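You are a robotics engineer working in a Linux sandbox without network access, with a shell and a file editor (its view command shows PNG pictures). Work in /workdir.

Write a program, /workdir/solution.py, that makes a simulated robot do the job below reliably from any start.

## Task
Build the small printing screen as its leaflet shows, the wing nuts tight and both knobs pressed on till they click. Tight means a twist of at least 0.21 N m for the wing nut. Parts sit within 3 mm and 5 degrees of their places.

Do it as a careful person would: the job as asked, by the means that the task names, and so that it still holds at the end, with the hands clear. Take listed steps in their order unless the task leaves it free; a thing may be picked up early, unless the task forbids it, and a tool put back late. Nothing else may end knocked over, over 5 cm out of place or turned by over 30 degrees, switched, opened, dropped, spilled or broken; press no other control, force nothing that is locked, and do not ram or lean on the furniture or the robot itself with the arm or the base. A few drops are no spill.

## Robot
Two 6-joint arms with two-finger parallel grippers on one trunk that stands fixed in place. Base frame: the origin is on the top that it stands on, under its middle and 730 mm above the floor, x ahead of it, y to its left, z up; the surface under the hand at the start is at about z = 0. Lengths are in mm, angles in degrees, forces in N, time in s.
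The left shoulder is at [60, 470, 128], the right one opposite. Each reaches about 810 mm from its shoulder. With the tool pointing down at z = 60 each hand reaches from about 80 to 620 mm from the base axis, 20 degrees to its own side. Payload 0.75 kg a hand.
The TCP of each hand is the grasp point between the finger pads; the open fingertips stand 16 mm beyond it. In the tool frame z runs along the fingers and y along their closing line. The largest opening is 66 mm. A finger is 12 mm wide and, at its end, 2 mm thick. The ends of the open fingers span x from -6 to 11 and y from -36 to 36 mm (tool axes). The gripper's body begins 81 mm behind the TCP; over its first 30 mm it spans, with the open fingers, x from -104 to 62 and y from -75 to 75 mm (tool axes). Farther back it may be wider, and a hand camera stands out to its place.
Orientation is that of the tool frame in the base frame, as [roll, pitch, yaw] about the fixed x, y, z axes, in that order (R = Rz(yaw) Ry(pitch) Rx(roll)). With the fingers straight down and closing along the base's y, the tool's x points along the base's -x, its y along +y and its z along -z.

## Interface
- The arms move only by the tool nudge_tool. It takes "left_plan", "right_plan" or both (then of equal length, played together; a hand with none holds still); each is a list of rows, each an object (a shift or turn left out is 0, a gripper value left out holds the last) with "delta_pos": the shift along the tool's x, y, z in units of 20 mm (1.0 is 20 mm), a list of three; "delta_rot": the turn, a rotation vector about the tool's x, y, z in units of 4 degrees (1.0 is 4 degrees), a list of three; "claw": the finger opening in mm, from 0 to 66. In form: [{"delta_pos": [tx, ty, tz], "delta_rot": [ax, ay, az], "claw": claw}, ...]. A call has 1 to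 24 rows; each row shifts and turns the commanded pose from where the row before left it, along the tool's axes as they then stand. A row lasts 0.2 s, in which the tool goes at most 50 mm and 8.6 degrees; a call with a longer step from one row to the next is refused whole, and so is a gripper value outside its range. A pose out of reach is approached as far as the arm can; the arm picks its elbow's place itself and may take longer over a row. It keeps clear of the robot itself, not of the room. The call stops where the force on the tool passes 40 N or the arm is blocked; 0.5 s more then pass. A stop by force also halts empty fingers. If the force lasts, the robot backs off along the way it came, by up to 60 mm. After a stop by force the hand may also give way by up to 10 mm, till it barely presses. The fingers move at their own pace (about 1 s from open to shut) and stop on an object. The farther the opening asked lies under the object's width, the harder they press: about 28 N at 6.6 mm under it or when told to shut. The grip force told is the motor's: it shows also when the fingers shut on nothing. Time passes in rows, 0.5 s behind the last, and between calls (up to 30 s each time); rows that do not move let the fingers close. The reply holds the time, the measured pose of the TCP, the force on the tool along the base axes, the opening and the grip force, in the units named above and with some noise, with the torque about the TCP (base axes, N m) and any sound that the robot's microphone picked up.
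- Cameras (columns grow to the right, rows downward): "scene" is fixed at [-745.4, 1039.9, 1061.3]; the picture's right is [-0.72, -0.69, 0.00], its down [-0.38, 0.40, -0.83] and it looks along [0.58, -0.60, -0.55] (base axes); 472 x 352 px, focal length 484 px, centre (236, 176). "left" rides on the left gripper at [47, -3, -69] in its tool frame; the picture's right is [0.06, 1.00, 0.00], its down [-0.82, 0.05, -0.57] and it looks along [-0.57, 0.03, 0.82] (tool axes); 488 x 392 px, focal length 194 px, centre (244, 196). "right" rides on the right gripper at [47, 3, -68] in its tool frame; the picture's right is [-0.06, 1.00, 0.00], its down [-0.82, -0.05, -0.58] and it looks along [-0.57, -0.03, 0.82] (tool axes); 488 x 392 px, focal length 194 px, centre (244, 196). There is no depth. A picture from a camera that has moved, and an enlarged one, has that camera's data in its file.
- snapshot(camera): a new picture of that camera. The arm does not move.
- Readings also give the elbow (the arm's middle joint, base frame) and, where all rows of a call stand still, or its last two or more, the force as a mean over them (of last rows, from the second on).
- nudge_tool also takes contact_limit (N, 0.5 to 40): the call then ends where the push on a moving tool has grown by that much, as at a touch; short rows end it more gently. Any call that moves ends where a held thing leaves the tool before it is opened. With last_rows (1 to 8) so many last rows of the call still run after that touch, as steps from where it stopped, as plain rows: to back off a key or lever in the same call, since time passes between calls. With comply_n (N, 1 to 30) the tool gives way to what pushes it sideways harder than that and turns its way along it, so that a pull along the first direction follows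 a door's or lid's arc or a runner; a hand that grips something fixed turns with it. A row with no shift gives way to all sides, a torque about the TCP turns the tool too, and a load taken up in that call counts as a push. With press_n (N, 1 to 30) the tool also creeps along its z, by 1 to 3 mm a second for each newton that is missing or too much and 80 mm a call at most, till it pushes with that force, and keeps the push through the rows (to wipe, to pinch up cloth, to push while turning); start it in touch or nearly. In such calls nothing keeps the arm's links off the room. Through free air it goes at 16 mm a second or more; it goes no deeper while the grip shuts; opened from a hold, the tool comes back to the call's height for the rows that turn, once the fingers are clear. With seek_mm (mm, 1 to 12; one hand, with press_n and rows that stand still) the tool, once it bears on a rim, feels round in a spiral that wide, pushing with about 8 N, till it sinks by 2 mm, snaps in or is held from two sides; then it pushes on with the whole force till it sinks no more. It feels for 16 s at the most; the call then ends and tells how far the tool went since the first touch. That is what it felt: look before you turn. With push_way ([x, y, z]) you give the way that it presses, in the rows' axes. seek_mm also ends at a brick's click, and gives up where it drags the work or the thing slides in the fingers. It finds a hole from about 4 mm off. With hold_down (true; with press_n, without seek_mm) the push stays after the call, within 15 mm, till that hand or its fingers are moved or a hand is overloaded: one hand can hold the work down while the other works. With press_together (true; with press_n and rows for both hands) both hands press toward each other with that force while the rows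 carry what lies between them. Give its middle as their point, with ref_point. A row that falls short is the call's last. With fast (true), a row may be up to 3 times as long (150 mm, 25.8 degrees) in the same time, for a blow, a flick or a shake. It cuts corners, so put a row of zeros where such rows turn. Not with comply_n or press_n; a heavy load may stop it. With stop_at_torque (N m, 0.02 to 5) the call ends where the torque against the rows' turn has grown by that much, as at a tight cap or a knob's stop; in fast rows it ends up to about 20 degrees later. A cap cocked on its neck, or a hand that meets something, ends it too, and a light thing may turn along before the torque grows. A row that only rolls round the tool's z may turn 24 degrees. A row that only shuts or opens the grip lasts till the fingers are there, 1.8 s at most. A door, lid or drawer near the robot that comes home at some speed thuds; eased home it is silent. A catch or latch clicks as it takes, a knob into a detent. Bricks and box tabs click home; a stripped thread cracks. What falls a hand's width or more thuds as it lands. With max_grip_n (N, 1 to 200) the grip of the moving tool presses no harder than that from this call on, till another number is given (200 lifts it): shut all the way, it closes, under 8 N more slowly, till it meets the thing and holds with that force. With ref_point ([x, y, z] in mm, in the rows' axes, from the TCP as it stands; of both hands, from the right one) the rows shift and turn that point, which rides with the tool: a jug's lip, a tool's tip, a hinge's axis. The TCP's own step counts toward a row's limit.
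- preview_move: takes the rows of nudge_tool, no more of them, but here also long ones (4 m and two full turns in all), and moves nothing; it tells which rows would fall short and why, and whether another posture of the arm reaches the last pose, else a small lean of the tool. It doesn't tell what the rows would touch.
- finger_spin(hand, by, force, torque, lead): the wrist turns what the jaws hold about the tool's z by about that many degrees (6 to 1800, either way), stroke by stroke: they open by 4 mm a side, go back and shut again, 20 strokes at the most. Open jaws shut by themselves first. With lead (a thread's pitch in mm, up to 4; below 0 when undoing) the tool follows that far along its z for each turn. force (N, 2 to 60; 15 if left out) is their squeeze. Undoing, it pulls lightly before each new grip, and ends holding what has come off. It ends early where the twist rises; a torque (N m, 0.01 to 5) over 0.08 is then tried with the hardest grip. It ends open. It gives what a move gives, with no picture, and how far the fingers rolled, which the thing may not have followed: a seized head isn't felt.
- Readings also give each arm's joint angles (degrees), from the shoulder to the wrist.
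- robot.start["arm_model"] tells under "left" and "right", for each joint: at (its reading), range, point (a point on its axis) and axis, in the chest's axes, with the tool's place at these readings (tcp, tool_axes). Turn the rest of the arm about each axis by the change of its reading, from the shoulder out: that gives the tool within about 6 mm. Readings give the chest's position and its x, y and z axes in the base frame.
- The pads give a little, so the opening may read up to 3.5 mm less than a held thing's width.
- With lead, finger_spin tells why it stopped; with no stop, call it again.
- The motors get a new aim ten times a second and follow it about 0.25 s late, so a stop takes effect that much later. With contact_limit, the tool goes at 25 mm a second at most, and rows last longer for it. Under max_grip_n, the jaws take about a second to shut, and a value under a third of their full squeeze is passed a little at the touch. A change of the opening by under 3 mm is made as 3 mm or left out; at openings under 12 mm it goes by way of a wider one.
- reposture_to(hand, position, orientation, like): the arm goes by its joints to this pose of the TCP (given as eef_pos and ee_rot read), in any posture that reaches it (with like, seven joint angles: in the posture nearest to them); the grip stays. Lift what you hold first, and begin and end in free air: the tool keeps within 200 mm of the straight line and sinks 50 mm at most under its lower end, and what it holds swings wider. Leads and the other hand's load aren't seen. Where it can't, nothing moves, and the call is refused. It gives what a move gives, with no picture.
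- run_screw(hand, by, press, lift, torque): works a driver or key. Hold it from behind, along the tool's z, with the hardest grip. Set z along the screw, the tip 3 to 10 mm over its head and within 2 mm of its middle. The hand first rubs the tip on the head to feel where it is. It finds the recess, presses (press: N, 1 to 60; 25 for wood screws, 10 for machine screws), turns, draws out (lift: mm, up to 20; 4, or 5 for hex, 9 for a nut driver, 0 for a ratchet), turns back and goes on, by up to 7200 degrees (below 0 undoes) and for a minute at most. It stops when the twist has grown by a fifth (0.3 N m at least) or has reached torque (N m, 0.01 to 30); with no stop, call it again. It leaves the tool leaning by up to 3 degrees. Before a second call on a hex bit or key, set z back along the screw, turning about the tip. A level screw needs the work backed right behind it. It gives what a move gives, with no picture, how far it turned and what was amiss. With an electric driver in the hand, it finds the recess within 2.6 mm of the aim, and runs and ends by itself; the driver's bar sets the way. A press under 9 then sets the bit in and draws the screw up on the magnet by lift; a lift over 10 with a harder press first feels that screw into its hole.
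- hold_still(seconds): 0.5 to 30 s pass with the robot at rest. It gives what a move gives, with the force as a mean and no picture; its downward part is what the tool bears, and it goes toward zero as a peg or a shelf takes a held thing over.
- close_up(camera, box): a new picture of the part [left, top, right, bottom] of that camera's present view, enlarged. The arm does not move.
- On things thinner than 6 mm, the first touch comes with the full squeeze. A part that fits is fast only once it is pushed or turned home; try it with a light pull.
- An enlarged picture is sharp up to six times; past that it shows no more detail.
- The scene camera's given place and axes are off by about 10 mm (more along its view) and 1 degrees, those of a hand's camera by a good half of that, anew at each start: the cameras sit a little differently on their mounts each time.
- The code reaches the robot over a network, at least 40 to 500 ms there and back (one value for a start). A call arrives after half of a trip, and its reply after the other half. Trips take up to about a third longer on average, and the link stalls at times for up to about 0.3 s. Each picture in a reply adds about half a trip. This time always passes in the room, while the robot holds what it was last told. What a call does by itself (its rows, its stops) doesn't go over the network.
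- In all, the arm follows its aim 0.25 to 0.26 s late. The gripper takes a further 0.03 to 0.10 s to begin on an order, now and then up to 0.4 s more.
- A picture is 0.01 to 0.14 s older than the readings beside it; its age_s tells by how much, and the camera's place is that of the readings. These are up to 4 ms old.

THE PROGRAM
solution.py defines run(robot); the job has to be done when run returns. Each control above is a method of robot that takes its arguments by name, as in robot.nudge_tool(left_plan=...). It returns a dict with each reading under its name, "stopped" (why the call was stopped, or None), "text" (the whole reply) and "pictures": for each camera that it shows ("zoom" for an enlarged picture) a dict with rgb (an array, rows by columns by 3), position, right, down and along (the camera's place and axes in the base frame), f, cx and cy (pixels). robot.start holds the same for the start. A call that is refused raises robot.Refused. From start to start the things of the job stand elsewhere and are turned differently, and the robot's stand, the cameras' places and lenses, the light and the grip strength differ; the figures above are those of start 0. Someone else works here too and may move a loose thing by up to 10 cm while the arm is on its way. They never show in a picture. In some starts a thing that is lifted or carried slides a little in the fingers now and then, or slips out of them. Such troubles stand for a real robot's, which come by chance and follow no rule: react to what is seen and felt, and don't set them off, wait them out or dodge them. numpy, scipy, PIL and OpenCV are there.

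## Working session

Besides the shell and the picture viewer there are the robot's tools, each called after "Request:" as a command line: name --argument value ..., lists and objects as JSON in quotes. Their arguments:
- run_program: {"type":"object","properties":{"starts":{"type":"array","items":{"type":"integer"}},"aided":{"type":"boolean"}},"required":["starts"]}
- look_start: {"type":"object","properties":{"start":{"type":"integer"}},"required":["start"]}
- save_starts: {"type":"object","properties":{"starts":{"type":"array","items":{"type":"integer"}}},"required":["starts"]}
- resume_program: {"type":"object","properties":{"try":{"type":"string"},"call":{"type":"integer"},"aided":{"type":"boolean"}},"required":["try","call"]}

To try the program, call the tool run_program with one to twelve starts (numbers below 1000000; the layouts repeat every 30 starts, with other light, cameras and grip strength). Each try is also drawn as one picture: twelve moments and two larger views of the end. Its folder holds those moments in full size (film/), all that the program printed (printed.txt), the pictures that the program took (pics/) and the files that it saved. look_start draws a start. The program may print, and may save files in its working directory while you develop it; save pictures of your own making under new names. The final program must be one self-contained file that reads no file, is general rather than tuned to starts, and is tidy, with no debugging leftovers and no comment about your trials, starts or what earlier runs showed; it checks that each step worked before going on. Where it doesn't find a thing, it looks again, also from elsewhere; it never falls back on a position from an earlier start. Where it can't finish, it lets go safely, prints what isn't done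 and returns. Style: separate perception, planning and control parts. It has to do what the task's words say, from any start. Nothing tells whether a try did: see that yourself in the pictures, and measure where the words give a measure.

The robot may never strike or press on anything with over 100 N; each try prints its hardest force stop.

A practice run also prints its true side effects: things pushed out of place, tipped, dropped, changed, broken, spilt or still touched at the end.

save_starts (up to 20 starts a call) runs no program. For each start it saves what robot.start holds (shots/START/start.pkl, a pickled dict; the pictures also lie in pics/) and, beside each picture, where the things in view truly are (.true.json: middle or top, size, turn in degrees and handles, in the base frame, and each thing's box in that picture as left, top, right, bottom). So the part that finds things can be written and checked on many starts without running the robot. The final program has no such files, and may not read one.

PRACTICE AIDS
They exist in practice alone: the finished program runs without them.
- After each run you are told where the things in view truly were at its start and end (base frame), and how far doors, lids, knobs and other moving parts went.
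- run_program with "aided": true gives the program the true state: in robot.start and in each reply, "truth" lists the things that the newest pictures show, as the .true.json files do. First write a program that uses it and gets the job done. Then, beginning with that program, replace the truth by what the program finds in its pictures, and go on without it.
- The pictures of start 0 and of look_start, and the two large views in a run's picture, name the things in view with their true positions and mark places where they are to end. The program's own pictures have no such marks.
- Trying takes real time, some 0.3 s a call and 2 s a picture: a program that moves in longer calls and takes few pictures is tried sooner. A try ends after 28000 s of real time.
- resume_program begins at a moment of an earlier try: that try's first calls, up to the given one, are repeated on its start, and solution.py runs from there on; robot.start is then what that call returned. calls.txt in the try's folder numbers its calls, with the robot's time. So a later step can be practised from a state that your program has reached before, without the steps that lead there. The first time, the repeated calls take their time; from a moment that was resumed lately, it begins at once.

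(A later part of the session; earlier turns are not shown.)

View /workdir/pics/m.png

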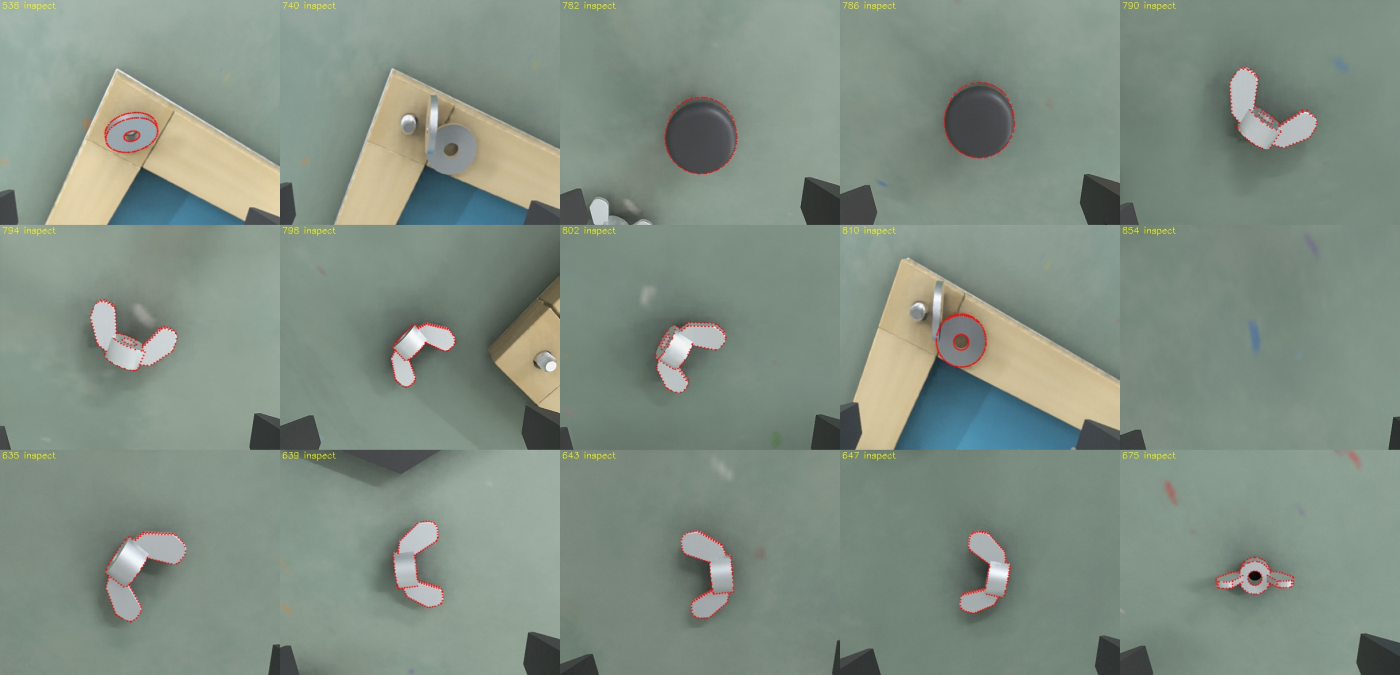

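```bash
cd /workdir && sed -i "s#runs/{run}\*/k_#runs/{run}/k_#" dev/ks.py && dev/n.sh 052_start2 437 450 190 | grep -E "settled|panel"; dev/n.sh 052_start2 634 654 190 | grep -E "settled|panel";  grep -E "^(65[0-4]) " runs/052_start2/replies.txt | cut -c1-150; python3 dev/ks.py 052_start2 440 655 '' ; ls runs/052_start2/k_0[46][45]*.jpg | tr '\n' ' '
```

```text
443 panel 0.76 77 [0.8 1 0.8 -0 -0.2 0.3]
449 settled 1 0.91 [-0.1 -0.1 0.1 0.2 -0.1 -0.2]
640 panel 0.78 81 [0.1 0.3 0.9 -0.2 0.2 -0.1]
653 settled 8 1.62 [0 0.4 0.2 0.1 -0.1 -0.1]
650 nudge l t=855.1 n=5  p=[190.1, 142.4, 45.6] F=[-2.3, -0.5, 9.4] M=[0.09, 0.16, 0.04] gap=4.4 26.3 
651 nudge l t=856.9 n=5  p=[190.9, 143.0, 45.5] F=[-0.7, -0.6, 12.7] M=[0.12, 0.15, 0.06] gap=4.4 26.1 
652 nudge l t=858.6 n=5  p=[191.0, 142.4, 45.6] F=[-0.1, 0.0, 11.7] M=[0.16, 0.15, 0.04] gap=4.4 25.5 
653 nudge l t=860.3 n=5  p=[191.9, 142.1, 45.5] F=[0.5, -1.9, 8.9] M=[0.13, 0.09, 0.04] gap=4.4 26.2 
654 nudge l t=861.5 n=2  p=[191.9, 142.5, 45.0] F=[-4.0, 7.3, 20.4] M=[-0.14, -0.01, 0.04] gap=4.4 25.6 
12
runs/052_start2/k_0444_panel.jpg runs/052_start2/k_0446_hold.jpg runs/052_start2/k_0446_pins.jpg runs/052_start2/k_0446_pinsb.jpg runs/052_start2/k_0451_hold.jpg runs/052_start2/k_0641_panel.jpg runs/052_start2/k_0643_hold.jpg runs/052_start2/k_0643_pins.jpg runs/052_start2/k_0643_pinsb.jpg 
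```

View /workdir/pics/m.png

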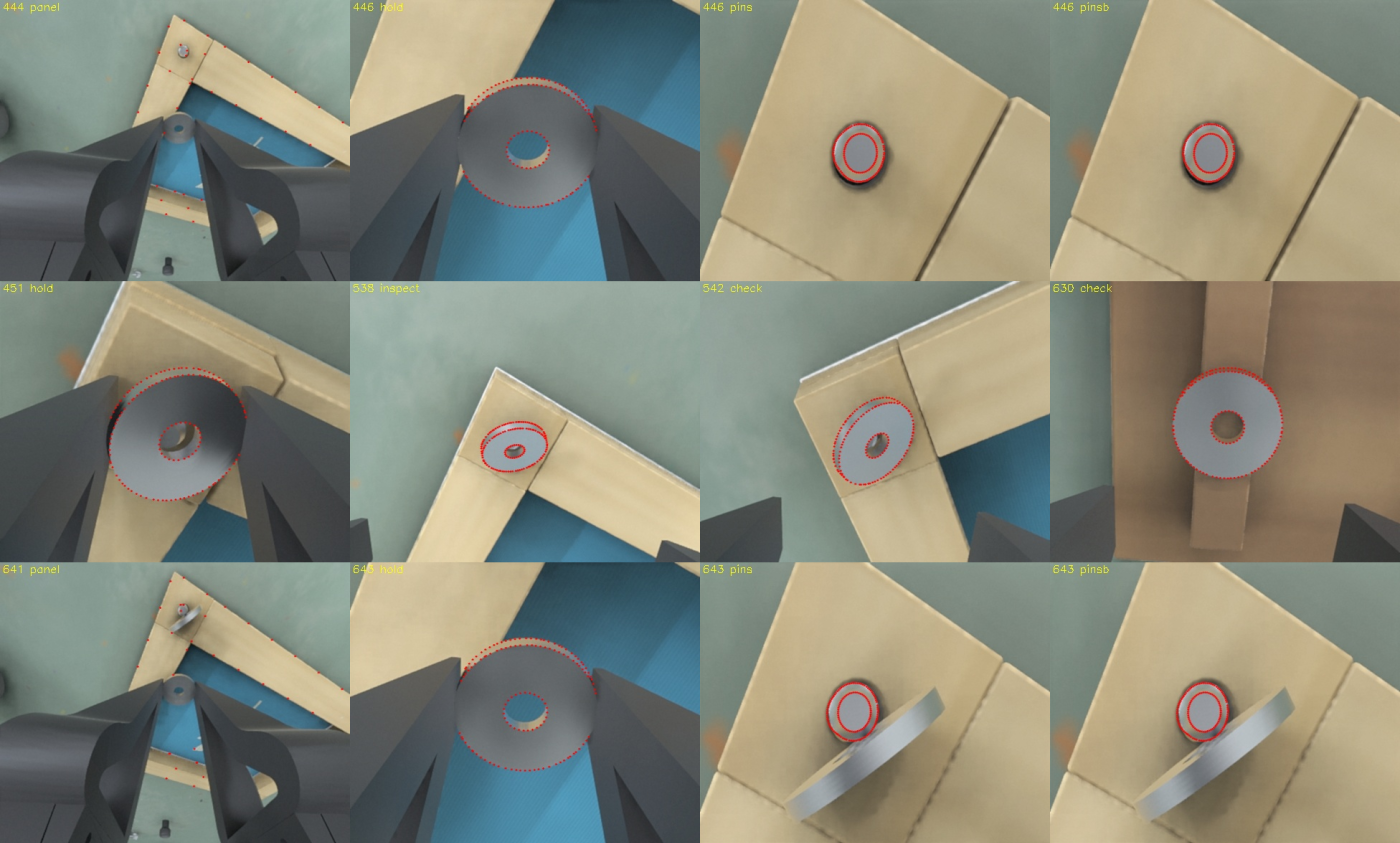

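```bash
cd /workdir && grep -E "^(64[0-9]) " runs/052_start2/replies.txt | cut -c1-150
```

```text
640 nudge l t=842.1 n=4  p=[207.8, 101.2, 59.4] F=[0.9, -1.3, 2.6] M=[0.17, 0.1, 0.02] gap=20.9 25.7 
645 nudge l t=846.3 n=7  p=[192.6, 139.4, 56.0] F=[3.0, -5.6, -1.8] M=[0.16, 0.08, 0.02] gap=20.9 25.8 
646 nudge l t=848.1 n=5  p=[194.3, 137.3, 53.6] F=[0.7, -2.7, 11.4] M=[0.18, 0.1, 0.01] gap=20.9 25.5 
647 nudge l t=849.9 n=5  p=[193.0, 139.6, 50.6] F=[0.7, -1.4, 13.8] M=[0.03, -0.06, 0.02] gap=20.8 25.3 
648 nudge l t=851.6 n=5  p=[188.1, 143.5, 45.5] F=[-1.7, -0.6, 12.9] M=[0.06, 0.1, 0.04] gap=4.5 25.8 
649 nudge l t=853.4 n=5  p=[188.8, 142.3, 45.6] F=[-1.6, -0.1, 14.9] M=[0.17, 0.17, 0.03] gap=4.4 26.3 
```

```bash
cd /workdir && dev/n.sh 052_start10 1060 1520 190 | grep -v -E "settled|strip|panel again| panel |spots|fits" | cut -c1-150 | head -60
cat > dev/st.py <<'E'
import sys,glob,re,collections as C
dips=C.defaultdict(list); sb=C.Counter(); n=0
for pre in sys.argv[1:]:
  for f in sorted(glob.glob(f'/workdir/runs/{pre}*/replies.txt')):
    kind=None; k=0; n+=1
    for l in open(f):
        if not l.startswith('#'): continue
        w=l.split()
        if w[1]=='transfer':
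            if kind and k: dips[kind].append(k)
            kind=w[3]; k=0
        elif w[1]=='offset': k+=1
        elif w[1]=='SETBACK': sb[(kind,re.sub(r'\d+','',' '.join(w[2:]))[:60])]+=1
    if kind and k: dips[kind].append(k)
print(n,'runs')
for k,v in dips.items(): print(k,len(v),sorted(C.Counter(v).items()))
for k,v in sb.most_common(): print(v,k)
E
python3 dev/st.py 047 052
```

```text
1061 check wing nut 0.88 290 [0.4 -0.8 0.3 0.1 0.1 21]
1061 sits True [0.4 -0.8 0.3 0.1 0.5 105.7]
1067 transfer right wing nut [162.6 -589.2 8.5] tilt 91.58 -> None [365.5 -262.2 7.2] 91.58 cost 142.52 leans 148.0 148.0
1071 check wing nut 0.93 271 [0.4 -0.2 -1.1 -0.3 -0.4 -0.1]
1076 at grip [-0.8 0.1 -0 -0.1 -0 0.2]
1077 gripped 11.9 23.0 [-0.4 -0.5 0.1 -0.3 -0.4 0]
1077 SETBACK the fingers did not close on a wing nut
1151 survey [325.7 -53.4] -96.14 wall -678.0 knob[308 -526 15] knob[500 -508 15] wing nut[163 -589 7]
1151 transfer right wing nut [163 -589.4 7.5] tilt 91.16 -> None [370 -261 7.2] 91.16 cost 150.31 leans 140.0 140.0
1160 check wing nut 0.38 283 [-9.1 -1.4 -0 -0.4 -0.3 32.8]
1160 SETBACK a wing nut is not where it was
1245 survey [325.8 -53.8] -96.05 wall -680.0 knob[498 -502 15] knob[310 -520 15]
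1249 inspect right knob [498 -502 15] knob [-5.8 2.3 -0.8] 0.15
1253 inspect right knob [310 -520 15] knob [-0.6 2.1 -1.1] 0.25
1257 inspect right wing nut [558 -624 9]
1265 inspect left wing nut [308 410 9]
1273 inspect right wing nut [368 -158 11] washer [1.3 -11.1 -7.8] 0.02
1277 inspect right wing nut [384 36 11] washer [9.2 -1 -0.7] 63.3
1287 inspect left wing nut [576 518 9]
1295 inspect right wing nut [212 -192 9]
1295 SETBACK no wing nut is in sight and within reach
1378 survey [325.6 -53.9] -95.98 wall -680.0 knob[492 -500 14] knob[309 -518 14] wing nut[162 -588 9]
1382 inspect right wing nut [162 -588 9] wing nut [-4.6 -1.3 -2.8] 89.44
1382 transfer right wing nut [157.4 -589.3 6.2] tilt 89.44 -> None [341.4 -287.2 7] 89.44 cost 90.89 leans 158.0 158.0
1387 check wing nut 0.85 281 [0.2 -0.4 -0 0.8 0.5 0.1]
1391 at grip [0.3 -0.2 -0.2 0 0.1 -0.1]
1392 gripped 15.4 23.7 [-1.6 -0.3 -1.4 0.1 0 -0.3]
1400 put 1 [-2.5 -0.9 -3.4 -0.1 0.6 -0] tilt 88.93
1408 inspect right wing nut [352.6 -289 7] wing nut [3.6 -3.1 0.2] 89.16
1408 transfer right wing nut [356.2 -292.2 7.2] tilt 89.16 -> None [351.3 -289.6 1.1] 9.0 cost 24.07 leans 140.0 139.84
1413 check wing nut 0.85 294 [0.4 0.3 0.7 0.4 0.8 -0.2]
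1418 at grip [-0.5 0.6 -1.3 -0.3 -0.3 0]
1419 gripped 30.4 22.1 [-1.1 0.7 -1.7 -0.5 -0.1 -0.1]
1425 hold 0.89 286 [2.1 0.8 -1 -1.3 -0.3 -1]
1428 SETBACK stopped in row 2 (right hand): the held thing left the tool; the commanded pose is now the measured one
1504 survey [325.9 -53.9] -96.15 wall -680.0 knob[309 -518 14] knob[498 -508 15] wing nut[357 -292 8]
1504 transfer right wing nut [356.6 -291.9 7.8] tilt 89.82 -> None [372.1 -271.8 2.2] 18.0 cost 30.08 leans 148.0 140.18
1511 check wing nut 0.19 283 [-0.8 -20.6 -1.4 0 0.2 154.5]
1511 SETBACK a wing nut is not where it was
16 runs
long 32 [(1, 29), (2, 2), (14, 1)]
short 30 [(1, 19), (2, 6), (3, 4), (4, 1)]
washer 56 [(1, 48), (2, 5), (3, 2), (5, 1)]
wing 47 [(1, 38), (2, 5), (3, 1), (4, 3)]
knob 21 [(1, 12), (2, 1), (3, 3), (5, 2), (6, 1), (7, 1), (9, 1)]
8 ('wing', 'no wing nut is in sight and within reach')
5 ('long', 'a long bar is not where it was')
5 ('short', 'a short bar is not where it was')
5 ('washer', 'no washer is in sight and within reach')
5 ('knob', 'a pose is out of reach')
4 ('wing', 'the fingers did not close on a wing nut')
4 ('wing', 'stopped in row  (right hand): the held thing left the tool; ')
4 ('wing', 'a wing nut is not where it was')
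3 ('long', 'stopped in row  (left hand): the held thing left the tool; t')
3 ('short', 'no short bar is in sight and within reach')
2 ('wing', 'the hand fell short of a pose')
2 ('wing', 'a wing nut is not down on its washer')
2 ('knob', 'no knob is in sight and within reach')
2 ('washer', 'a part slipped out of the fingers')
2 ('wing', 'a wing nut sits askew in the fingers')
1 ('long', 'no long bar is in sight and within reach')
1 ('washer', 'a washer is not where it was')
1 ('short', 'a short bar does not sit right')
1 ('wing', 'a part slipped out of the fingers')
1 ('washer', 'stopped in row  (left hand): the held thing left the tool; t')
1 ('long', 'a long bar did not go on')
1 ('wing', 'a wing nut does not sit right')
1 ('washer', 'the fingers did not close on a washer')
1 ('washer', 'a move would fall short')
1 ('wing', 'the panel is not where it was')
```

```bash
cd /workdir && cat src/e_stock.py
```

```text
# ======================================================================================
# Perception: telling the parts apart and taking stock
# ======================================================================================


def bar_from_strip(pictures, T, length):
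    """The bar that a wooden strip on the map is, or None; where none fits flat, one may lie on something."""
    pictures = sorted(pictures, key=lambda p: norm(p.camera[:3, 3] - T[:3, 3]) + 1e3 * ~p.shows(T[None, :3, 3], 20)[0])[:3]
    fits = []
    for left, right in ((0, 0), (20, 0), (0, 20), (20, 20)):
        for kind in BARS:
            spare, propped = kind.size[0] - length, bool(left or right)
            if -45 < spare < 130:
                play = max(abs(spare) / 2, 8)
                slope = pose(rot_y(np.degrees(left - right) / (kind.size[0] - 40)), (0, 0, (left + right) / 2))
                starts = [T @ shift(way * play, aside) @ slope @ stance for way in (-1, 0, 1) for stance in kind.stances
                          for aside in ((0,) if propped else (0, -7, 7))]
                spread = (3, 3, 4, 8, 8, 5) if propped else (0.5, 0.5, 4, 8, 8, 1)
                fit = best_fit(pictures, kind.model, starts, spread, (7, 5, 3, 2, 1.5))
                doubt = 0.04 * (tilt_of(fit.pose) > 20) + 0.05 * propped + 0.002 * abs(spare)
                fits.append((fit.quality - doubt, kind, fit.pose))
        if max((fit[0] for fit in fits), default=1) > 0.55:
            break
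    quality, kind, T = max(fits, key=lambda fit: fit[0], default=(0, None, None))
    note('strip', length, len(fits), quality, kind and kind.name, *([T[:3, 3], tilt_of(T)] if kind else []))
    return Part(kind, T) if quality > 0.33 else None


def edge_directions(picture, scale):
    """The edges of a shrunk picture as complex numbers of the doubled angle, up to 1 long for clear edges."""
    small = cv2.resize(260 * picture.light ** 0.22, None, fx=scale, fy=scale, interpolation=cv2.INTER_AREA)
    across, down = (cv2.Sobel(small, -1, *order) / 4 for order in ((1, 0), (0, 1)))
    field = ((down - 1j * across) ** 2).sum(2)
    return gaussian_filter(field / (np.abs(field) + (1.5 * picture.faint) ** 2), 1.0)


def located(picture, model, starts, reach, tilt, blockers=()):
    """Slides each start's edges over a close-up, up to `reach` each way, and fits the few that match best."""
    pixel, placed = 0.6, []
    scale, r = norm(picture.camera[:3, 3] - starts[0][:3, 3]) / picture.f / pixel, int(reach / pixel)
    field, near = np.pad(edge_directions(picture, scale), r + 1), 1 - 0.1 * (np.mgrid[-1:1:2j * r + 1j, -1:1:2j * r + 1j] ** 2).sum(0)
    for T in starts:
        X, along, weight = edge_samples(picture, model, T, blockers, 70)
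        if len(X) > 15:
            uv = picture.project(apply(T, X))
            pattern = weight * (unit(picture.project(apply(T, X + 0.05 * along)) - uv) @ (1, -1j)) ** 2
            windows = (field[row:row + 2 * r + 1, column:column + 2 * r + 1] for column, row in (scale * uv).astype(int) + 1)
            score = near * sum(map(np.multiply, pattern, windows)).real / (weight.sum() + 5)
            slide = (np.array(np.unravel_index(score.argmax(), score.shape))[::-1] - r) / scale
            origin, moved_to = picture.on_plane(uv.mean(0) + np.array([(0, 0), slide]), apply(T, X)[:, 2].mean())
            placed.append((score.max(), shift(*moved_to - origin) @ T))
    placed.sort(key=lambda pair: -pair[0])
    fits = [fit_model([picture], model, T, (tilt, tilt, 15, 4, 4, 3), (first, 1.5, 1.5, 0.8, 0.4), None, blockers)
            for _, T in placed[:3] for first in (4, 2)]
    return max(fits, key=lambda fit: fit.quality * min(1.0, fit.count / 60), default=Fit(starts[0]))


def yaws_of(kind, T):
    """The turns about the upright axis to try on a small part that rests like this."""
    return range(0, 360, 18) if abs(T[2, 2]) < 0.98 else range(-90, 90, 18) if kind is NUT else [0]


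def small_part_at(picture, p, floors, likely, blockers=()):
    """The small part that a close-up shows near p on one of these floors, or None.

    The likely kind is favoured, and so is the upright stance: a flat washer also looks like a tilted one.
    """
    fits, sight = [], picture.project(p)
    for kind in sorted(SMALL_PARTS, key=lambda kind: kind is not likely):
        for stances, tilt, favour in ((kind.stances[:1], 1.2, 0.1), (kind.stances[1:], 5, 0)):
            starts = []
            for floor, stance in itertools.product(floors, stances):
                place = picture.on_plane(sight, floor + apply(stance, kind.middle)[2])
                starts += [flat_pose(*place[:2], yaw, floor) @ stance for yaw in yaws_of(kind, stance)]
            fit = located(picture, kind.model, starts, 14, tilt, blockers)
            fits.append((fit.quality + favour + 0.05 * (kind is likely), fit.quality, Part(kind, fit.pose)))
        if max(quality for _, quality, _ in fits) > 0.75:
            break
    note('fits', *[f'{part.kind.name} {quality:.2f}' for _, quality, part in fits])
    return max((found for found in fits if found[1] > 0.5), key=lambda found: found[0], default=[None])[-1]


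def refit(picture, kind, T, blockers):
    """A part's pose in a picture, given about where it is."""
    if kind in BARS:
        across, fits = unit(np.cross(UP, T[:3, 0])), []
        for sideways in ([0], [-12, 12, -24, 24]):
            starts = [shift(*y * across) @ T @ shift(x=x) for x in (0, -7, 7, -18, 18) for y in sideways]
            fits.append(best_fit([picture], kind.model, starts, (1, 1, 6, 6, 6, 2), (7, 5, 3, 2, 1.2), blockers))
            if fits[0].quality > 0.6:
                break
        return max(fits, key=lambda fit: fit.quality)
    fit = fit_model([picture], kind.model, T, (1, 1, 10, 5, 5, 2), (5, 3, 2, 1.5, 0.8, 0.4), None, blockers)
    if fit.quality < 0.7:
        starts = [turned_about(apply(T, kind.middle), rot_z(yaw)) @ T for yaw in yaws_of(kind, T)]
        again = located(picture, kind.model, starts, 10, 1, blockers)
        fit = again if again.quality > fit.quality + 0.03 else fit
    return fit


def near_misses(picture, kind, T):
    """Poses that a fit may have taken for this one: a bar slid along, or a washer's two rims mixed up."""
    if kind in BARS:
        return [T @ shift(x=x) for x in sorted(range(-15, 16, 3), key=abs)]
    sight, right = unit(T[:3, 3] - picture.camera[:3, 3]), picture.camera[:3, 0]
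    errors = itertools.product((0, -3, 3), (0, -5, 5)) if kind is WASHER else [(0, 0)]
    return [shift(*depth * sight) @ turned_about(T[:3, 3], rot_of(tilt * right)) @ T for depth, tilt in errors]


def fit_in_fingers(pictures, kind, held):
    """Where a part sits between the fingers, given where it was last; all poses are in the tool's frame."""
    search, prior = (5, 3, 2, 1.2, 0.7, 0.4), squared(kind, held)
    spread = (1 if kind in BARS else 2, 6, 2 if kind in BARS else 3, 4, 1, 4)
    fit = fit_model(pictures, kind.model, held, spread, search, prior)
    if fit.quality < 0.62:
        slides = [shift(x, 0, z) @ prior for x, z in ((7, 0), (-7, 0), (0, 6), (0, -5))]
        slides += [pose(rot_y(turn)) @ prior for turn in ((-8, 8, -17, 17) if kind in BARS else (-25, 25))]
        again = best_fit(pictures, kind.model, slides, (3, 12, 4, 6, 1, 5), search)
        fit = again if again.quality > fit.quality + 0.08 else fit
    T, search = fit.pose, (0.6, 0.4, 0.3)
    if kind in BARS:
        T, search = squared(kind, T) @ shift(x=(held[:3, 3] - T[:3, 3]) @ T[:3, 0]), (1.5, 1, 0.6, 0.4)
    fits = [fit_model(pictures, kind.model, start, spread, search) for start in near_misses(pictures[0], kind, T)]
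    return fits[int(np.argmax([fit.quality - 0.0015 * k for k, fit in enumerate(fits)]))]


def cells_of_parts(parts, margin):
    cells = np.zeros(GRID.shape[:2], bool)
    for foot, half_x, half_y, _ in (part.blocks()[0] for part in parts):
        cells |= cells_under(foot, half_x + margin, half_y + margin)
    return cells


def large_patches(mask, area):
    labels, stats = cv2.connectedComponentsWithStats(mask.astype(np.uint8))[1:3]
    return mask & (stats[labels, -1] * CELL ** 2 > area)


def rough_part(scene, p, shade):
    """A small part as far as the map tells: dark ones are knobs, those on the rest are washers."""
    floor = scene.floor_under(p)
    kind = KNOB if shade < -0.42 else WASHER if floor == RAIL_TOP else NUT
    return Part(kind, shift(p[0], p[1], floor), seen=False)


def plain_patches(scene, bars):
    """The cells of the bars' free tops, and those of the stencil."""
    corners = np.any([cells_under(scene.panel @ shift(x, y), 20, 20) for x, y in STUDS], axis=0)
    tops = cells_of_parts(bars, -2) & ~corners & ~cells_of_parts([part for part in scene.mounted() if part not in bars], 4)
    loose_bars = cells_of_parts([part for part in scene.loose() if part.kind in BARS], 12)
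    return tops & ~loose_bars, cells_under(scene.panel, 94, 64) & ~loose_bars


def cells_of_leaves(panel):
    return np.any([cells_within(panel, leaf) for leaf in LEAVES] + [cells_under(panel, 1, 58)], axis=0)


def take_in_spots(scene, spots, earlier):
    """Clear spots become parts, those seen closely before if they are still there; faint ones become hints."""
    scene.hints = []
    for strength, p, shade in spots:
        same = [part for part in earlier if part not in scene.parts and norm(part.middle[:2] - p) < 10]
        part = same[0] if same else rough_part(scene, p, shade)
        (scene.parts if same or strength > 0.25 else scene.hints).append(part)


def find_panel_again(scene, pictures):
    """Follows the panel where it has been moved."""
    model = scene.assembly()[0]
    fits = [find_panel(picture, scene.panel, model) for picture in sorted(pictures, key=lambda p: -int(stencil_mask(p).sum()))[:5]]
    best = max((fit for fit in fits if fit), key=lambda fit: fit.quality, default=None)
    note('panel again', [fit and round(float(fit.quality), 2) for fit in fits], best and pose_error(best.pose, scene.panel))
    scene.move_panel(levelled(best.pose if best else scene.panel, 0))


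def survey_table(scene, room, pictures):
    """Fills in the scene and the room's limits from pictures of the whole table."""
    find_panel_again(scene, pictures)
    frame = [part for part in scene.mounted() if part.kind in BARS]
    earlier = [part for part in scene.loose() if part.seen_closely and part.kind in SMALL_PARTS]
    table = TableMap(pictures, cells_of_parts(frame, 0), cells_under(scene.panel, 58, 66))
    panel = cells_under(scene.panel, 136, 106)
    board = table.board(grown(panel, 8))
    if board.any():
        middle, (a, b), angle = cv2.minAreaRect(GRID[board].astype(np.float32))
        scene.rest = flat_pose(*middle, angle + 90 * (b > a))
    bulky = opened(table.seen & ~table.bare & ~table.wood & ~panel & ~board, 44)
    strips = table.strips(grown(bulky, 6) | grown(board, 4) | cells_of_parts(frame, 10))
    bars = [bar for bar in (bar_from_strip(pictures, T, length) for T, length in strips) if bar]
    scene.parts = scene.mounted() + bars
    known = panel | grown(board, 4) | cells_of_parts(bars, 12)
    fixed = bulky | large_patches(grown(opened(table.seen & ~table.bare & ~known, 8), 3), 2600)
    room.take_limits(fixed, table.seen)
    scene.elbow_room = distances(fixed | board | ~table.seen)
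    spots = table.spots(known & ~board | grown(fixed, 8), plain_patches(scene, frame), cells_of_leaves(scene.panel))
    note('spots', *[f'{s:.2f}{p}' for s, p, _ in spots if room.on_table(p)][:16])
    take_in_spots(scene, [spot for spot in spots if room.on_table(spot[1])], earlier)
    scene.adopt_seated()
```

```bash
cd /workdir && for s in 3 5 8 25 7; do dev/o.sh 052_start$s | sed 's/; [0-9]* [lr] \(long\|short\|washer\)\.;/;/g' | cut -c1-700; done
```

```text
; 185 l long.; 267 r short.; 305 shift; 368 l washer.; 429 l washer.; 485 r wing; 490 !! a wing nut is not where it was; 573 r wing; 600 r wing; 627 r wing.; 788 r wing; 819 r wing.; 976 !! the panel is not where it was; 1050 r wing; 1078 r wing; 1106 l wing.; 1249 r wing; 1274 r wing; 1302 l wing.; 1457 r knob.; 1494 r knob...
; 185 l long.; 232 r short..; 298 r short; 364 shift; 435 l washer.; 504 l washer.; 551 r wing; 578 r wing.; 623 !! a wing nut sits askew in the fingers; 718 r wing.; 894 !! a wing nut is not down on its washer; 1014 r wing; 1041 r wing..; 1227 r wing; 1256 r wing; 1285 l wing.; 1439 r wing; 1464 r wing; 1495 r wing; 1526 l wing.; 1708 r knob.; 1742 r knob.......
; 194 l long; 267 r short.; 309 r short..; 367 shift; 404 l washer..; 481 l washer..; 542 l washer.....; 672 r wing; 698 r wing.; 864 r wing; 874 !! the hand fell short of a pose; 950 r wing; 976 r wing....; 1196 r wing; 1225 r wing; 1253 l wing; 1270 !! a wing nut sits askew in the fingers; 1374 l wing.; 1525 r wing; 1550 r wing; 1578 l wing.; 1744 r knob...; 1820 r knob.....
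; 181 r long; 244 r short...; 321 r short; 327 !! a short bar is not where it was; 448 shift; 517 l washer.; 587 l washer.; 646 r wing; 674 r wing.; 842 r wing; 869 r wing.; 1035 r wing; 1064 r wing; 1093 l wing.; 1248 r wing; 1300 !! no wing nut is in sight and within reach; 1387 r wing; 1409 !! stopped in row 1 (right hand): the held thing left t; 1497 r wing; 1529 l wing.; 1701 r knob.; 1741 r knob.
; 190 l long..; 263 r short..; 367 shift; 436 l washer...; 561 l washer..; 639 r wing; 665 r wing; 692 r wing..; 897 shift; 921 r wing; 946 r wing.; 1105 r wing; 1134 r wing; 1160 r wing; 1192 l wing.; 1354 r wing; 1365 !! the fingers did not close on a wing nut; 1445 r wing; 1476 l wing.; 1636 r knob.; 1676 r knob.....
```

```bash
cd /workdir && cat > dev/st2.py <<'E'
import sys,glob,re,numpy as np
kindw=sys.argv[1]
for pre in sys.argv[2:]:
  for f in sorted(glob.glob(f'/workdir/runs/{pre}*/replies.txt')):
    cur=None; out=[]
    for l in open(f):
        if not l.startswith('#'): continue
        w=l.split()
        if w[1]=='transfer':
            if cur and out: print(cur,' '.join(out))
            out=[]; cur=f"{f.split('/')[3]} {w[2][0]} lean {180-float(w[-1]):.0f} seat {l.split('->')[1].split()[0]}" if w[3]==kindw else None
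        elif cur and w[1]=='offset':
            v=re.findall(r'-?\d+\.?\d*',l); out.append(f"({float(v[0]):g},{float(v[1]):g}|{float(v[3]):g},{float(v[4]):g})")
        elif cur and w[1]=='on':
            v=re.findall(r'-?\d+\.?\d*',l); out.append(f"h{v[0]},t{float(v[-1]):.0f}")
    if cur and out: print(cur,' '.join(out))
E
python3 dev/st2.py knob 047 052 | cut -c1-260; sed -n '/def knob_model/,/^$/p;/^def peg/,/^$/p;/def washer_model/,/^$/p;/^def stud/,/^$/p' src/b_models.py
```

```text
047_start0 r lean 0 seat 0 (0,0|0.6,-0.4) h-5.4,t1
047_start0 r lean 32 seat 1 (0,0|-0.3,-0.3) h-6.2,t0
047_start1 r lean 1 seat 1 (0,0|0.6,-0.5) h-1.2,t1 (-0.3,0.2|-0.5,-0.5) h-2.8,t1
047_start1 r lean 12 seat 0 (0,0|-0.4,-0.3) h-0.9,t0 (0.5,0.3|-0.1,-0.1) h-1.1,t1 (1.4,0.2|1.8,-0.3) h-0.8,t1 (-1.4,-0.1|-1.1,-0.4) h-1.1,t1 (0.4,1.6|0.5,2.1) h-0.4,t0 (0.3,-1.9|0.7,-2.4) h-0.8,t1 (-1.6,0.8|-1.5,1.4) h-0.8,t0 (2.4,-0|2.6,-0.1) h-0.1,t0 (-1.7,-
047_start17 r lean 0 seat 1 (0,0|1.4,-0.2) h-4.4,t0
047_start17 r lean 22 seat 0 (0,0|-0.3,0.6) h-1.8,t1
052_start25 r lean 1 seat 0 (0,0|0.6,-1.1) h-6.7,t1
052_start25 r lean 12 seat 1 (0,0|-1.1,0.1) h-2.2,t2
052_start3 r lean 12 seat 1 (0,0|0.4,0.3) h-5.6,t3
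052_start3 r lean 12 seat 0 (0,0|0.4,0.7) h-0.8,t2 (-0.3,-0.5|-0.3,-1) h0.,t1 (1.2,0.4|0.3,1.5) h-5.6,t1
052_start4 r lean 0 seat 1 (0,0|-0.1,0.9) h-3.6,t1
052_start4 r lean 32 seat 0 (0,0|0.9,0.7) h-0.6,t9
052_start4 r lean 32 seat 0 (0,0|-0.2,0.4) h-0.,t1 (0.3,-0.3|0.3,-0.7) h0.3,t3 (-1.1,0.1|-0.1,1.1) h0.2,t2 (1.6,0.3|2.8,0.1) h-0.2,t3 (-1.3,-0.9|-0.8,-1.1) h0.3,t2 (0.6,1.8|0.8,1.9) h0.1,t4
052_start4 r lean 32 seat 0 (0,0|-0.1,0.1) h-0.,t9 (0.2,-0.1|0.5,-0.9) h0.7,t2 (-1.2,0.4|-1.7,0.2) h0.2,t3
052_start4 r lean 33 seat 0 (0,0|-0.3,0.8) h-0.1,t1
052_start5 r lean 12 seat 0 (0,0|-0.3,0.1) h-2.,t2
052_start5 r lean 0 seat 1 (0,0|0.1,0.2) h-0.8,t0 (-0,-0.2|-0.6,-0.9) h-0.9,t0 (1.1,0.7|0.9,0.6) h-1.2,t1 (-1.5,0.1|-0.2,2) h-1.3,t0 (0.5,-1.5|-0.1,-1.2) h-1.2,t1 (-1.9,-0.3|-2,0.4) h-1.3,t1 (2.4,-0|2.2,0.1) h-2.2,t0
052_start7 r lean 12 seat 0 (0,0|0.7,0.9) h-6.7,t2
052_start7 r lean 12 seat 1 (0,0|0.2,0.8) h-0.6,t1 (-0.2,-0.5|-0.2,-1) h-0.7,t1 (1.2,0.4|1.1,1.2) h-0.5,t2 (-1.5,0.1|-1.9,0.5) h0.3,t1 (1.2,-0.9|-0.2,-0.5) h-6.9,t1
052_start8 r lean 12 seat 1 (0,0|0.2,-0.2) h0.4,t8 (-0.1,0.2|0.3,0.6) h-0.4,t8 (-1,-0.5|-0.4,-0.4) h-6.7,t7
052_start8 r lean 12 seat 0 (0,0|-0.1,0.5) h-0.3,t1 (0.1,-0.4|0.3,-0) h-0.6,t1 (-1.3,-0.4|-1.2,-0.5) h-0.1,t4 (1.6,0.3|1.8,0.3) h-0.4,t1 (0.3,-1.9|-0.3,-2.7) h-6.1,t1
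def stud(x=0.0, y=0.0, base=0.0):
    """A stud, with heights counted from `base` above the table."""
    shank = turned([(3, PANEL_TOP - base), (3, STUD_TOP - 1.7 - base), (2, STUD_TOP - base)], x, y, 24, crease=0)
    return [shank, Line(circle(2, STUD_TOP - base, x, y, 24), weight=2)]

def peg(foot):
    top = foot + PEG_HEIGHT
    return [turned([(4, foot), (4, top - 1.7), (2.8, top)], sides=24, crease=0), Line(circle(2.8, top, sides=24), weight=2)]

def washer_model():
    return Model([turned([(11, 0), (11, WASHER_HEIGHT)], sides=48, crease=0.6), Line(circle(3.35, WASHER_HEIGHT))])

def knob_model():
    return Model([turned([(8.9, 0), (8.9, 17.2)], crease=0), turned([(10.7, 19.5), (10.7, 26.7)], rounding=3.3, crease=0)])
```

```bash
cd /workdir && cat > dev/st3.py <<'E'
import sys,glob,re,numpy as np
kindw=sys.argv[1]
num=lambda l:[float(x) for x in re.findall(r'-?\d+\.?\d*',l)]
for pre in sys.argv[2:]:
  for f in sorted(glob.glob(f'/workdir/runs/{pre}*/replies.txt')):
    cur=None; H=[];O=[];P=[]
    def fl():
        if cur and O: print(cur,'first',H[0],'sum',np.sum(H[:2*len(O)-1],0)[[0,1,2,3,4]].round(1),'n',len(O),'last',O[-1],'pins',P[-1])
    for l in open(f):
        if not l.startswith('#'): continue
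        w=l.split()
        if w[1]=='transfer':
            fl(); H=[];O=[];P=[]; cur=f"{f.split('/')[3]} {w[2][0]}{180-float(w[-1]):.0f}" if w[3]==kindw else None
        elif cur and w[1]=='offset': O.append(num(l)[:2])
        elif cur and w[1]=='hold': H.append(num(l)[2:7])
        elif cur and w[1]=='pins': P.append(num(l)[1:2]+num(l)[3:5])
    fl()
E
python3 dev/st3.py knob 047 052 | cut -c1-200; python3 dev/ks.py 052_start5 1745 1790 'hold'
```

```text
047_start0 r0 first [0.9, 0.5, -0.8, -0.7, 0.1] sum [ 0.9  0.5 -0.8 -0.7  0.1] n 1 last [0.0, 0.0] pins [0.84, -0.4, -0.1]
047_start0 r32 first [1.6, 0.5, -1.9, -0.0, 1.3] sum [ 1.6  0.5 -1.9  0.   1.3] n 1 last [0.0, 0.0] pins [0.64, 0.9, 0.7]
047_start1 r1 first [-0.0, -0.2, -1.5, 0.4, -0.3] sum [ 0.  -0.1 -1.5  0.4 -0.3] n 2 last [-0.3, 0.2] pins [0.72, -0.0, 0.0]
047_start1 r12 first [-0.5, -0.1, -1.5, -0.1, -0.4] sum [-0.6 -0.2 -1.3 -0.1 -0.4] n 9 last [-1.7, -1.4] pins [0.75, 0.0, -0.3]
047_start17 r0 first [0.5, 0.4, -0.6, -0.1, 0.0] sum [ 0.5  0.4 -0.6 -0.1  0. ] n 1 last [0.0, 0.0] pins [0.79, -0.0, 0.3]
047_start17 r22 first [0.8, -1.1, -0.6, 2.7, -0.5] sum [ 0.8 -1.1 -0.6  2.7 -0.5] n 1 last [0.0, 0.0] pins [0.77, 0.0, 0.2]
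052_start25 r1 first [0.1, -0.0, -0.7, -0.3, -0.2] sum [ 0.1  0.  -0.7 -0.3 -0.2] n 1 last [0.0, 0.0] pins [0.85, 0.1, 0.0]
052_start25 r12 first [-0.1, 0.3, -0.9, -1.4, -1.2] sum [-0.1  0.3 -0.9 -1.4 -1.2] n 1 last [0.0, 0.0] pins [0.84, -0.0, -0.7]
052_start3 r12 first [0.2, -0.2, -0.2, -1.6, 0.9] sum [ 0.2 -0.2 -0.2 -1.6  0.9] n 1 last [0.0, 0.0] pins [0.87, -0.0, -0.4]
052_start3 r12 first [-0.0, -0.1, -3.2, -1.8, -1.8] sum [ 1.2  0.3 -3.  -2.3  1.2] n 3 last [1.2, 0.4] pins [0.84, 0.1, 0.0]
052_start4 r0 first [-0.1, -0.4, -0.9, -0.6, -0.0] sum [-0.1 -0.4 -0.9 -0.6  0. ] n 1 last [0.0, 0.0] pins [0.82, 0.2, -0.2]
052_start4 r32 first [1.7, -0.1, 0.4, -0.6, 4.8] sum [ 1.7 -0.1  0.4 -0.6  4.8] n 1 last [0.0, 0.0] pins [0.86, 0.7, -0.1]
052_start4 r32 first [4.9, -0.3, 1.2, -1.3, 11.3] sum [ 5.  -1.7  0.8 -1.2 10.2] n 6 last [0.6, 1.8] pins [0.0, 0.0, 0.0]
052_start4 r32 first [1.4, -0.3, -0.0, -0.3, 3.8] sum [ 5.3 -1.3  1.  -0.1 13. ] n 3 last [-1.2, 0.4] pins [0.0, 0.0, 0.0]
052_start4 r33 first [2.2, -0.3, 0.6, -0.2, 5.7] sum [ 2.2 -0.3  0.6 -0.2  5.7] n 1 last [0.0, 0.0] pins [0.99, 1.2, -0.2]
052_start5 r12 first [-0.1, -0.2, -2.0, 1.3, -1.8] sum [-0.1 -0.2 -2.   1.3 -1.8] n 1 last [0.0, 0.0] pins [0.87, -0.1, -0.6]
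052_start5 r0 first [0.0, 0.2, -1.0, 0.3, 0.5] sum [-0.2  0.3 -0.8  0.5  0.6] n 7 last [2.4, -0.0] pins [0.84, 0.2, 0.1]
052_start7 r12 first [0.3, 0.4, -1.5, -1.2, -2.5] sum [ 0.3  0.4 -1.5 -1.2 -2.5] n 1 last [0.0, 0.0] pins [0.83, -0.1, -1.1]
052_start7 r12 first [1.1, -0.2, -1.0, 0.1, 2.0] sum [-0.9  0.2 -2.   0.5 -4.2] n 5 last [1.2, -0.9] pins [0.77, 0.3, -0.1]
052_start8 r12 first [-2.7, 1.3, 1.4, -1.2, -6.5] sum [-2.9  1.4  2.  -1.8 -6.4] n 3 last [-1.0, -0.5] pins [0.76, 0.2, 0.2]
052_start8 r12 first [1.3, 1.2, -0.6, -1.3, 1.1] sum [ 2.1  0.6 -0.5 -0.7  3.6] n 5 last [0.3, -1.9] pins [0.79, -0.0, -0.5]
3
```

View /workdir/pics/m.png

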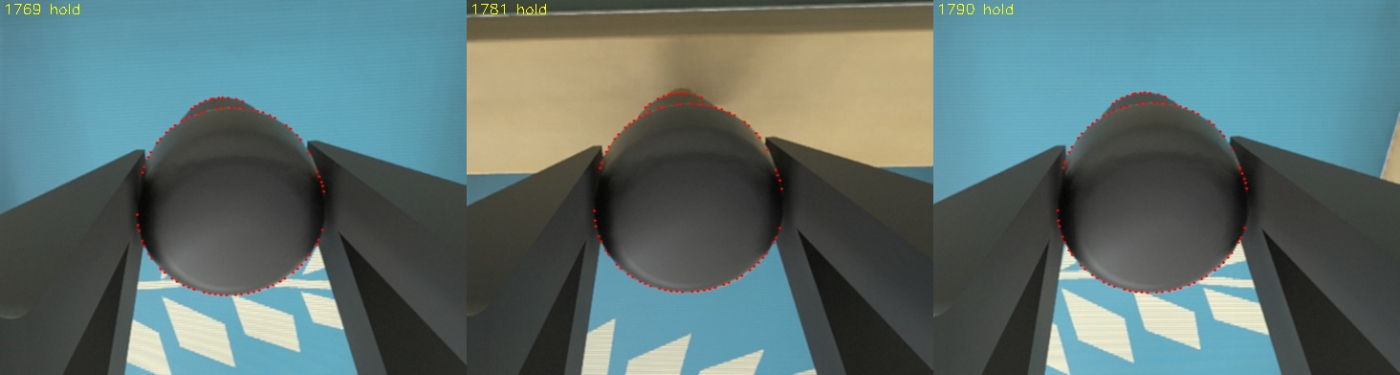

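```bash
cd /workdir && sed -n 1,135p src/b_models.py; sed -n 1,74p src/c_edges.py
```

```text
# ======================================================================================
# Part models: convex pieces and drawn lines, to be matched with edges in the pictures
# ======================================================================================


class Solid:
    """A convex hull whose edges are rounded by adding a ball to it."""

    def __init__(self, points, rounding=0.0, crease=1.0, weight=1.0):
        points = np.asarray(points, float)
        hull = ConvexHull(points)
        normals = hull.equations[:, :3]
        self.planes = np.unique(np.round(hull.equations, 5), axis=0) - [0, 0, 0, rounding]
        self.edges = []
        for face, neighbours in enumerate(hull.neighbors):
            for corner, other in enumerate(neighbours):
                flatness = normals[face] @ normals[other]
                if other > face and flatness < 0.99999:
                    a, b = points[np.delete(hull.simplices[face], corner)]
                    self.edges.append((a, b, normals[face], normals[other], rounding,
                                       weight, weight * crease * (flatness < 0.85)))

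    def hides(self, eye, X, margin):
        """Which of the points lie behind or in this solid, grown by the margin."""
        at_eye = self.planes[:, :3] @ eye + self.planes[:, 3] - margin
        rate = (X - eye) @ self.planes[:, :3].T
        t = -at_eye / np.where(np.abs(rate) < 1e-9, 1e-9, rate)
        enter = np.where(rate < 0, t, 0).max(1)
        return enter < np.where(rate >= 0, t, 1).min(1)

    def faces_touched(self, X):
        depth = X @ self.planes[:, :3].T + self.planes[:, 3]
        return (depth.max(1) < 0.05) * (depth > -1.2).sum(1)


class Line:
    """An outline on a face, such as a hole or a print."""

    planes = None

    def __init__(self, points, normal=(0, 0, 1), weight=1.0, closed=True):
        normal = unit(np.array(normal, float))
        ends = np.roll(points, -1, 0) if closed else points[1:]
        self.edges = [(a, b, normal, normal, 0.0, weight, weight) for a, b in zip(points, ends)]


def moved(piece, T):
    """A copy of a solid or a line at another pose."""
    other, R = copy.copy(piece), T[:3, :3]
    other.edges = [(apply(T, a), apply(T, b), R @ n1, R @ n2, *rest) for a, b, n1, n2, *rest in piece.edges]
    if piece.planes is not None:
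        other.planes = piece.planes @ inverse(T)
    return other


class Model:
    def __init__(self, pieces):
        self.pieces = pieces
        self.solids = [(k, piece) for k, piece in enumerate(pieces) if piece.planes is not None]
        rows = []
        for k, piece in enumerate(pieces):
            for a, b, *rest in piece.edges:
                cuts = np.linspace(a, b, int(norm(b - a) / 6) + 2)
                rows += [(p, q, *rest, k) for p, q in zip(cuts, cuts[1:])]
        (self.a, self.b, self.n1, self.n2, self.rounding, self.outline_weight, self.crease_weight,
         self.owner) = (np.array(column) for column in zip(*rows))

    def lowest(self, T):
        return float((apply(T, self.a)[:, 2] - self.rounding).min())

    def hides(self, eye, X, margin):
        hidden = np.zeros(len(X), bool)
        for _, solid in self.solids:
            hidden |= solid.hides(eye, X, margin)
        return hidden

    def edges_seen_from(self, eye):
        """Ends, weights and pieces of the outlines and creases that face the eye."""
        ray = eye - (self.a + self.b) / 2
        front1 = (self.n1 * ray).sum(1) + self.rounding > 0
        front2 = (self.n2 * ray).sum(1) + self.rounding > 0
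        outline = front1 != front2
        slant = np.minimum((self.n1 * unit(ray)).sum(1), (self.n2 * unit(ray)).sum(1))
        weight = np.where(outline, self.outline_weight, self.crease_weight * (slant > 0.12))
        out = unit(self.n1 + self.n2)
        across = unit(np.cross(self.b - self.a, ray))
        across *= np.sign((across * out).sum(1, keepdims=True))
        bulge = np.where(outline[:, None], across, out) * self.rounding[:, None]
        keep = weight > 0
        return (self.a + bulge)[keep], (self.b + bulge)[keep], weight[keep], self.owner[keep]

    def self_hidden(self, eye, X, owner):
        hidden = np.zeros(len(X), bool)
        for k, solid in self.solids:
            other = owner != k
            drawn = np.array([piece.planes is None for piece in self.pieces])[owner]
            hidden |= other & solid.hides(eye, X, -0.1)
            hidden |= other & ~drawn & (solid.faces_touched(X) == 1)
        return hidden


def circle(radius, z, x=0.0, y=0.0, sides=32):
    a = np.radians(np.arange(sides) * 360 / sides)
    return np.c_[x + radius * np.cos(a), y + radius * np.sin(a), np.full(sides, z)]


def turned(profile, x=0.0, y=0.0, sides=32, **style):
    """A body of revolution from (radius, height) pairs."""
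    return Solid(np.vstack([circle(r, z, x, y, sides) for r, z in profile]), **style)


def box(half_x, half_y, low, high, rounding=0.0, x=0.0, y=0.0, **style):
    r = rounding
    corners = itertools.product((x + r - half_x, x + half_x - r), (y + r - half_y, y + half_y - r),
                                (low + r, high - r))
    return Solid(list(corners), rounding, **style)


def flat(points, z):
    return np.c_[np.array(points, float), np.full(len(points), z)]


def rectangle(half_x, half_y):
    return np.array([(half_x, half_y), (-half_x, half_y), (-half_x, -half_y), (half_x, -half_y)], float)


STUDS = rectangle(116, 86)
PANEL_TOP, PRINT_TOP, STUD_TOP = 2.0, 1.2, 30.2
BAR_HEIGHT, PEG_HEIGHT, WASHER_HEIGHT = 20.0, 12.0, 2.5
LEAVES = [np.array(leaf) * (mirror, 1) for mirror in (1, -1) for leaf in (
    [(3.3, -42.2), (30.3, -37.1), (43.5, -17.7), (19.2, -21.5)],
    [(3.3, -19.2), (25.8, -14.3), (36.9, 5.1), (16.2, 1.2)],
    [(3.4, 3.5), (21.2, 8.4), (30.3, 27.9), (13.3, 24.2)],
    [(3.3, 26.2), (16.5, 31.2), (23.6, 50.7), (10.5, 47.0)])]
NUT_WING = [(5.1, 1.3), (10.8, 3), (16.5, 11.3), (16.3, 15), (15.4, 17.1), (13.7, 18), (10.5, 17.9), (9.3, 17.2), (5, 7.5)]
# ======================================================================================
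# Perception: pictures, and fitting a model's pose to their edges
# ======================================================================================


def contrast(a, b):
    """How unlike two colours (in linear light) look."""
    return 260 * np.linalg.norm(a ** 0.22 - b ** 0.22, axis=-1)


class Picture:
    """A picture, its camera's pose, and the posed models that may hide things in it."""

    def __init__(self, data, camera, blockers=()):
        self.rgb = np.ascontiguousarray(data["rgb"][..., :3])
        self.f, self.centre = data["f"], np.array([data["cx"], data["cy"]], float)
        self.size = np.array(self.rgb.shape[1::-1])
        self.camera, self.blockers = camera, list(blockers)
        self.light = cv2.GaussianBlur(((self.rgb.astype(np.float32) + 14) / 269) ** 2.4, (0, 0), 0.8)
        steps = contrast(self.light[2:], self.light[:-2])
        self.faint = 3.0 + 1.5 * float(np.percentile(steps, 40))

    def relative_to(self, frame):
        """The same picture with all poses given in another frame."""
        other, back = copy.copy(self), inverse(frame)
        other.camera = back @ self.camera
        other.blockers = [(model, back @ T, margin) for model, T, margin in self.blockers]
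        return other

    def project(self, X):
        Y = apply(inverse(self.camera), X)
        return self.centre + self.f * Y[..., :2] / np.maximum(Y[..., 2:], 1e-3)

    def inside(self, uv, border=3.0):
        return np.all((uv > border) & (uv < self.size - border), axis=-1)

    def on_plane(self, uv, z):
        """Where the rays through these pixels meet the height z."""
        uv = np.asarray(uv, float)
        rays = np.concatenate([(uv - self.centre) / self.f, np.ones_like(uv[..., :1])], -1) @ self.camera[:3, :3].T
        return self.camera[:3, 3] + rays * (z - self.camera[2, 3]) / np.minimum(rays[..., 2:], -1e-3)

    def hidden(self, X, extra=()):
        hidden = np.zeros(len(X), bool)
        for model, T, margin in self.blockers + list(extra):
            back = inverse(T)
            hidden |= model.hides(apply(back, self.camera[:3, 3]), apply(back, X), margin)
        return hidden

    def shows(self, X, border=3.0):
        return self.inside(self.project(X), border) & ~self.hidden(X)

    def colours(self, uv):
        grid = (uv - 0.5).astype(np.float32)
        return cv2.remap(self.light, grid[..., 0], grid[..., 1], cv2.INTER_LINEAR, borderMode=cv2.BORDER_REPLICATE)


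def edge_samples(picture, model, T, blockers, limit=350):
    """Evenly spaced points (model frame) on the edges that the picture should show."""
    eye = apply(inverse(T), picture.camera[:3, 3])
    a, b, weight, owner = model.edges_seen_from(eye)
    ua, ub = picture.project(apply(T, a)), picture.project(apply(T, b))
    length = np.linalg.norm(ub - ua, axis=1) * (picture.inside(ua) | picture.inside(ub))
    ends = np.cumsum(np.minimum(length, 200))
    if not len(ends) or ends[-1] < 10:
        return np.zeros((0, 3)), np.zeros((0, 3)), np.zeros(0)
    step = max(2.0, ends[-1] / limit)
    places = np.arange(step / 2, ends[-1], step)
    k = np.searchsorted(ends, places)
    X = b[k] + (a - b)[k] * ((ends[k] - places) / np.minimum(length[k], 200))[:, None]
    world = apply(T, X)
    keep = picture.inside(picture.project(world), 4) & ~model.self_hidden(eye, X, owner[k])
    keep &= ~picture.hidden(world, blockers)
    return X[keep], unit(b - a)[k][keep], weight[k][keep]
```

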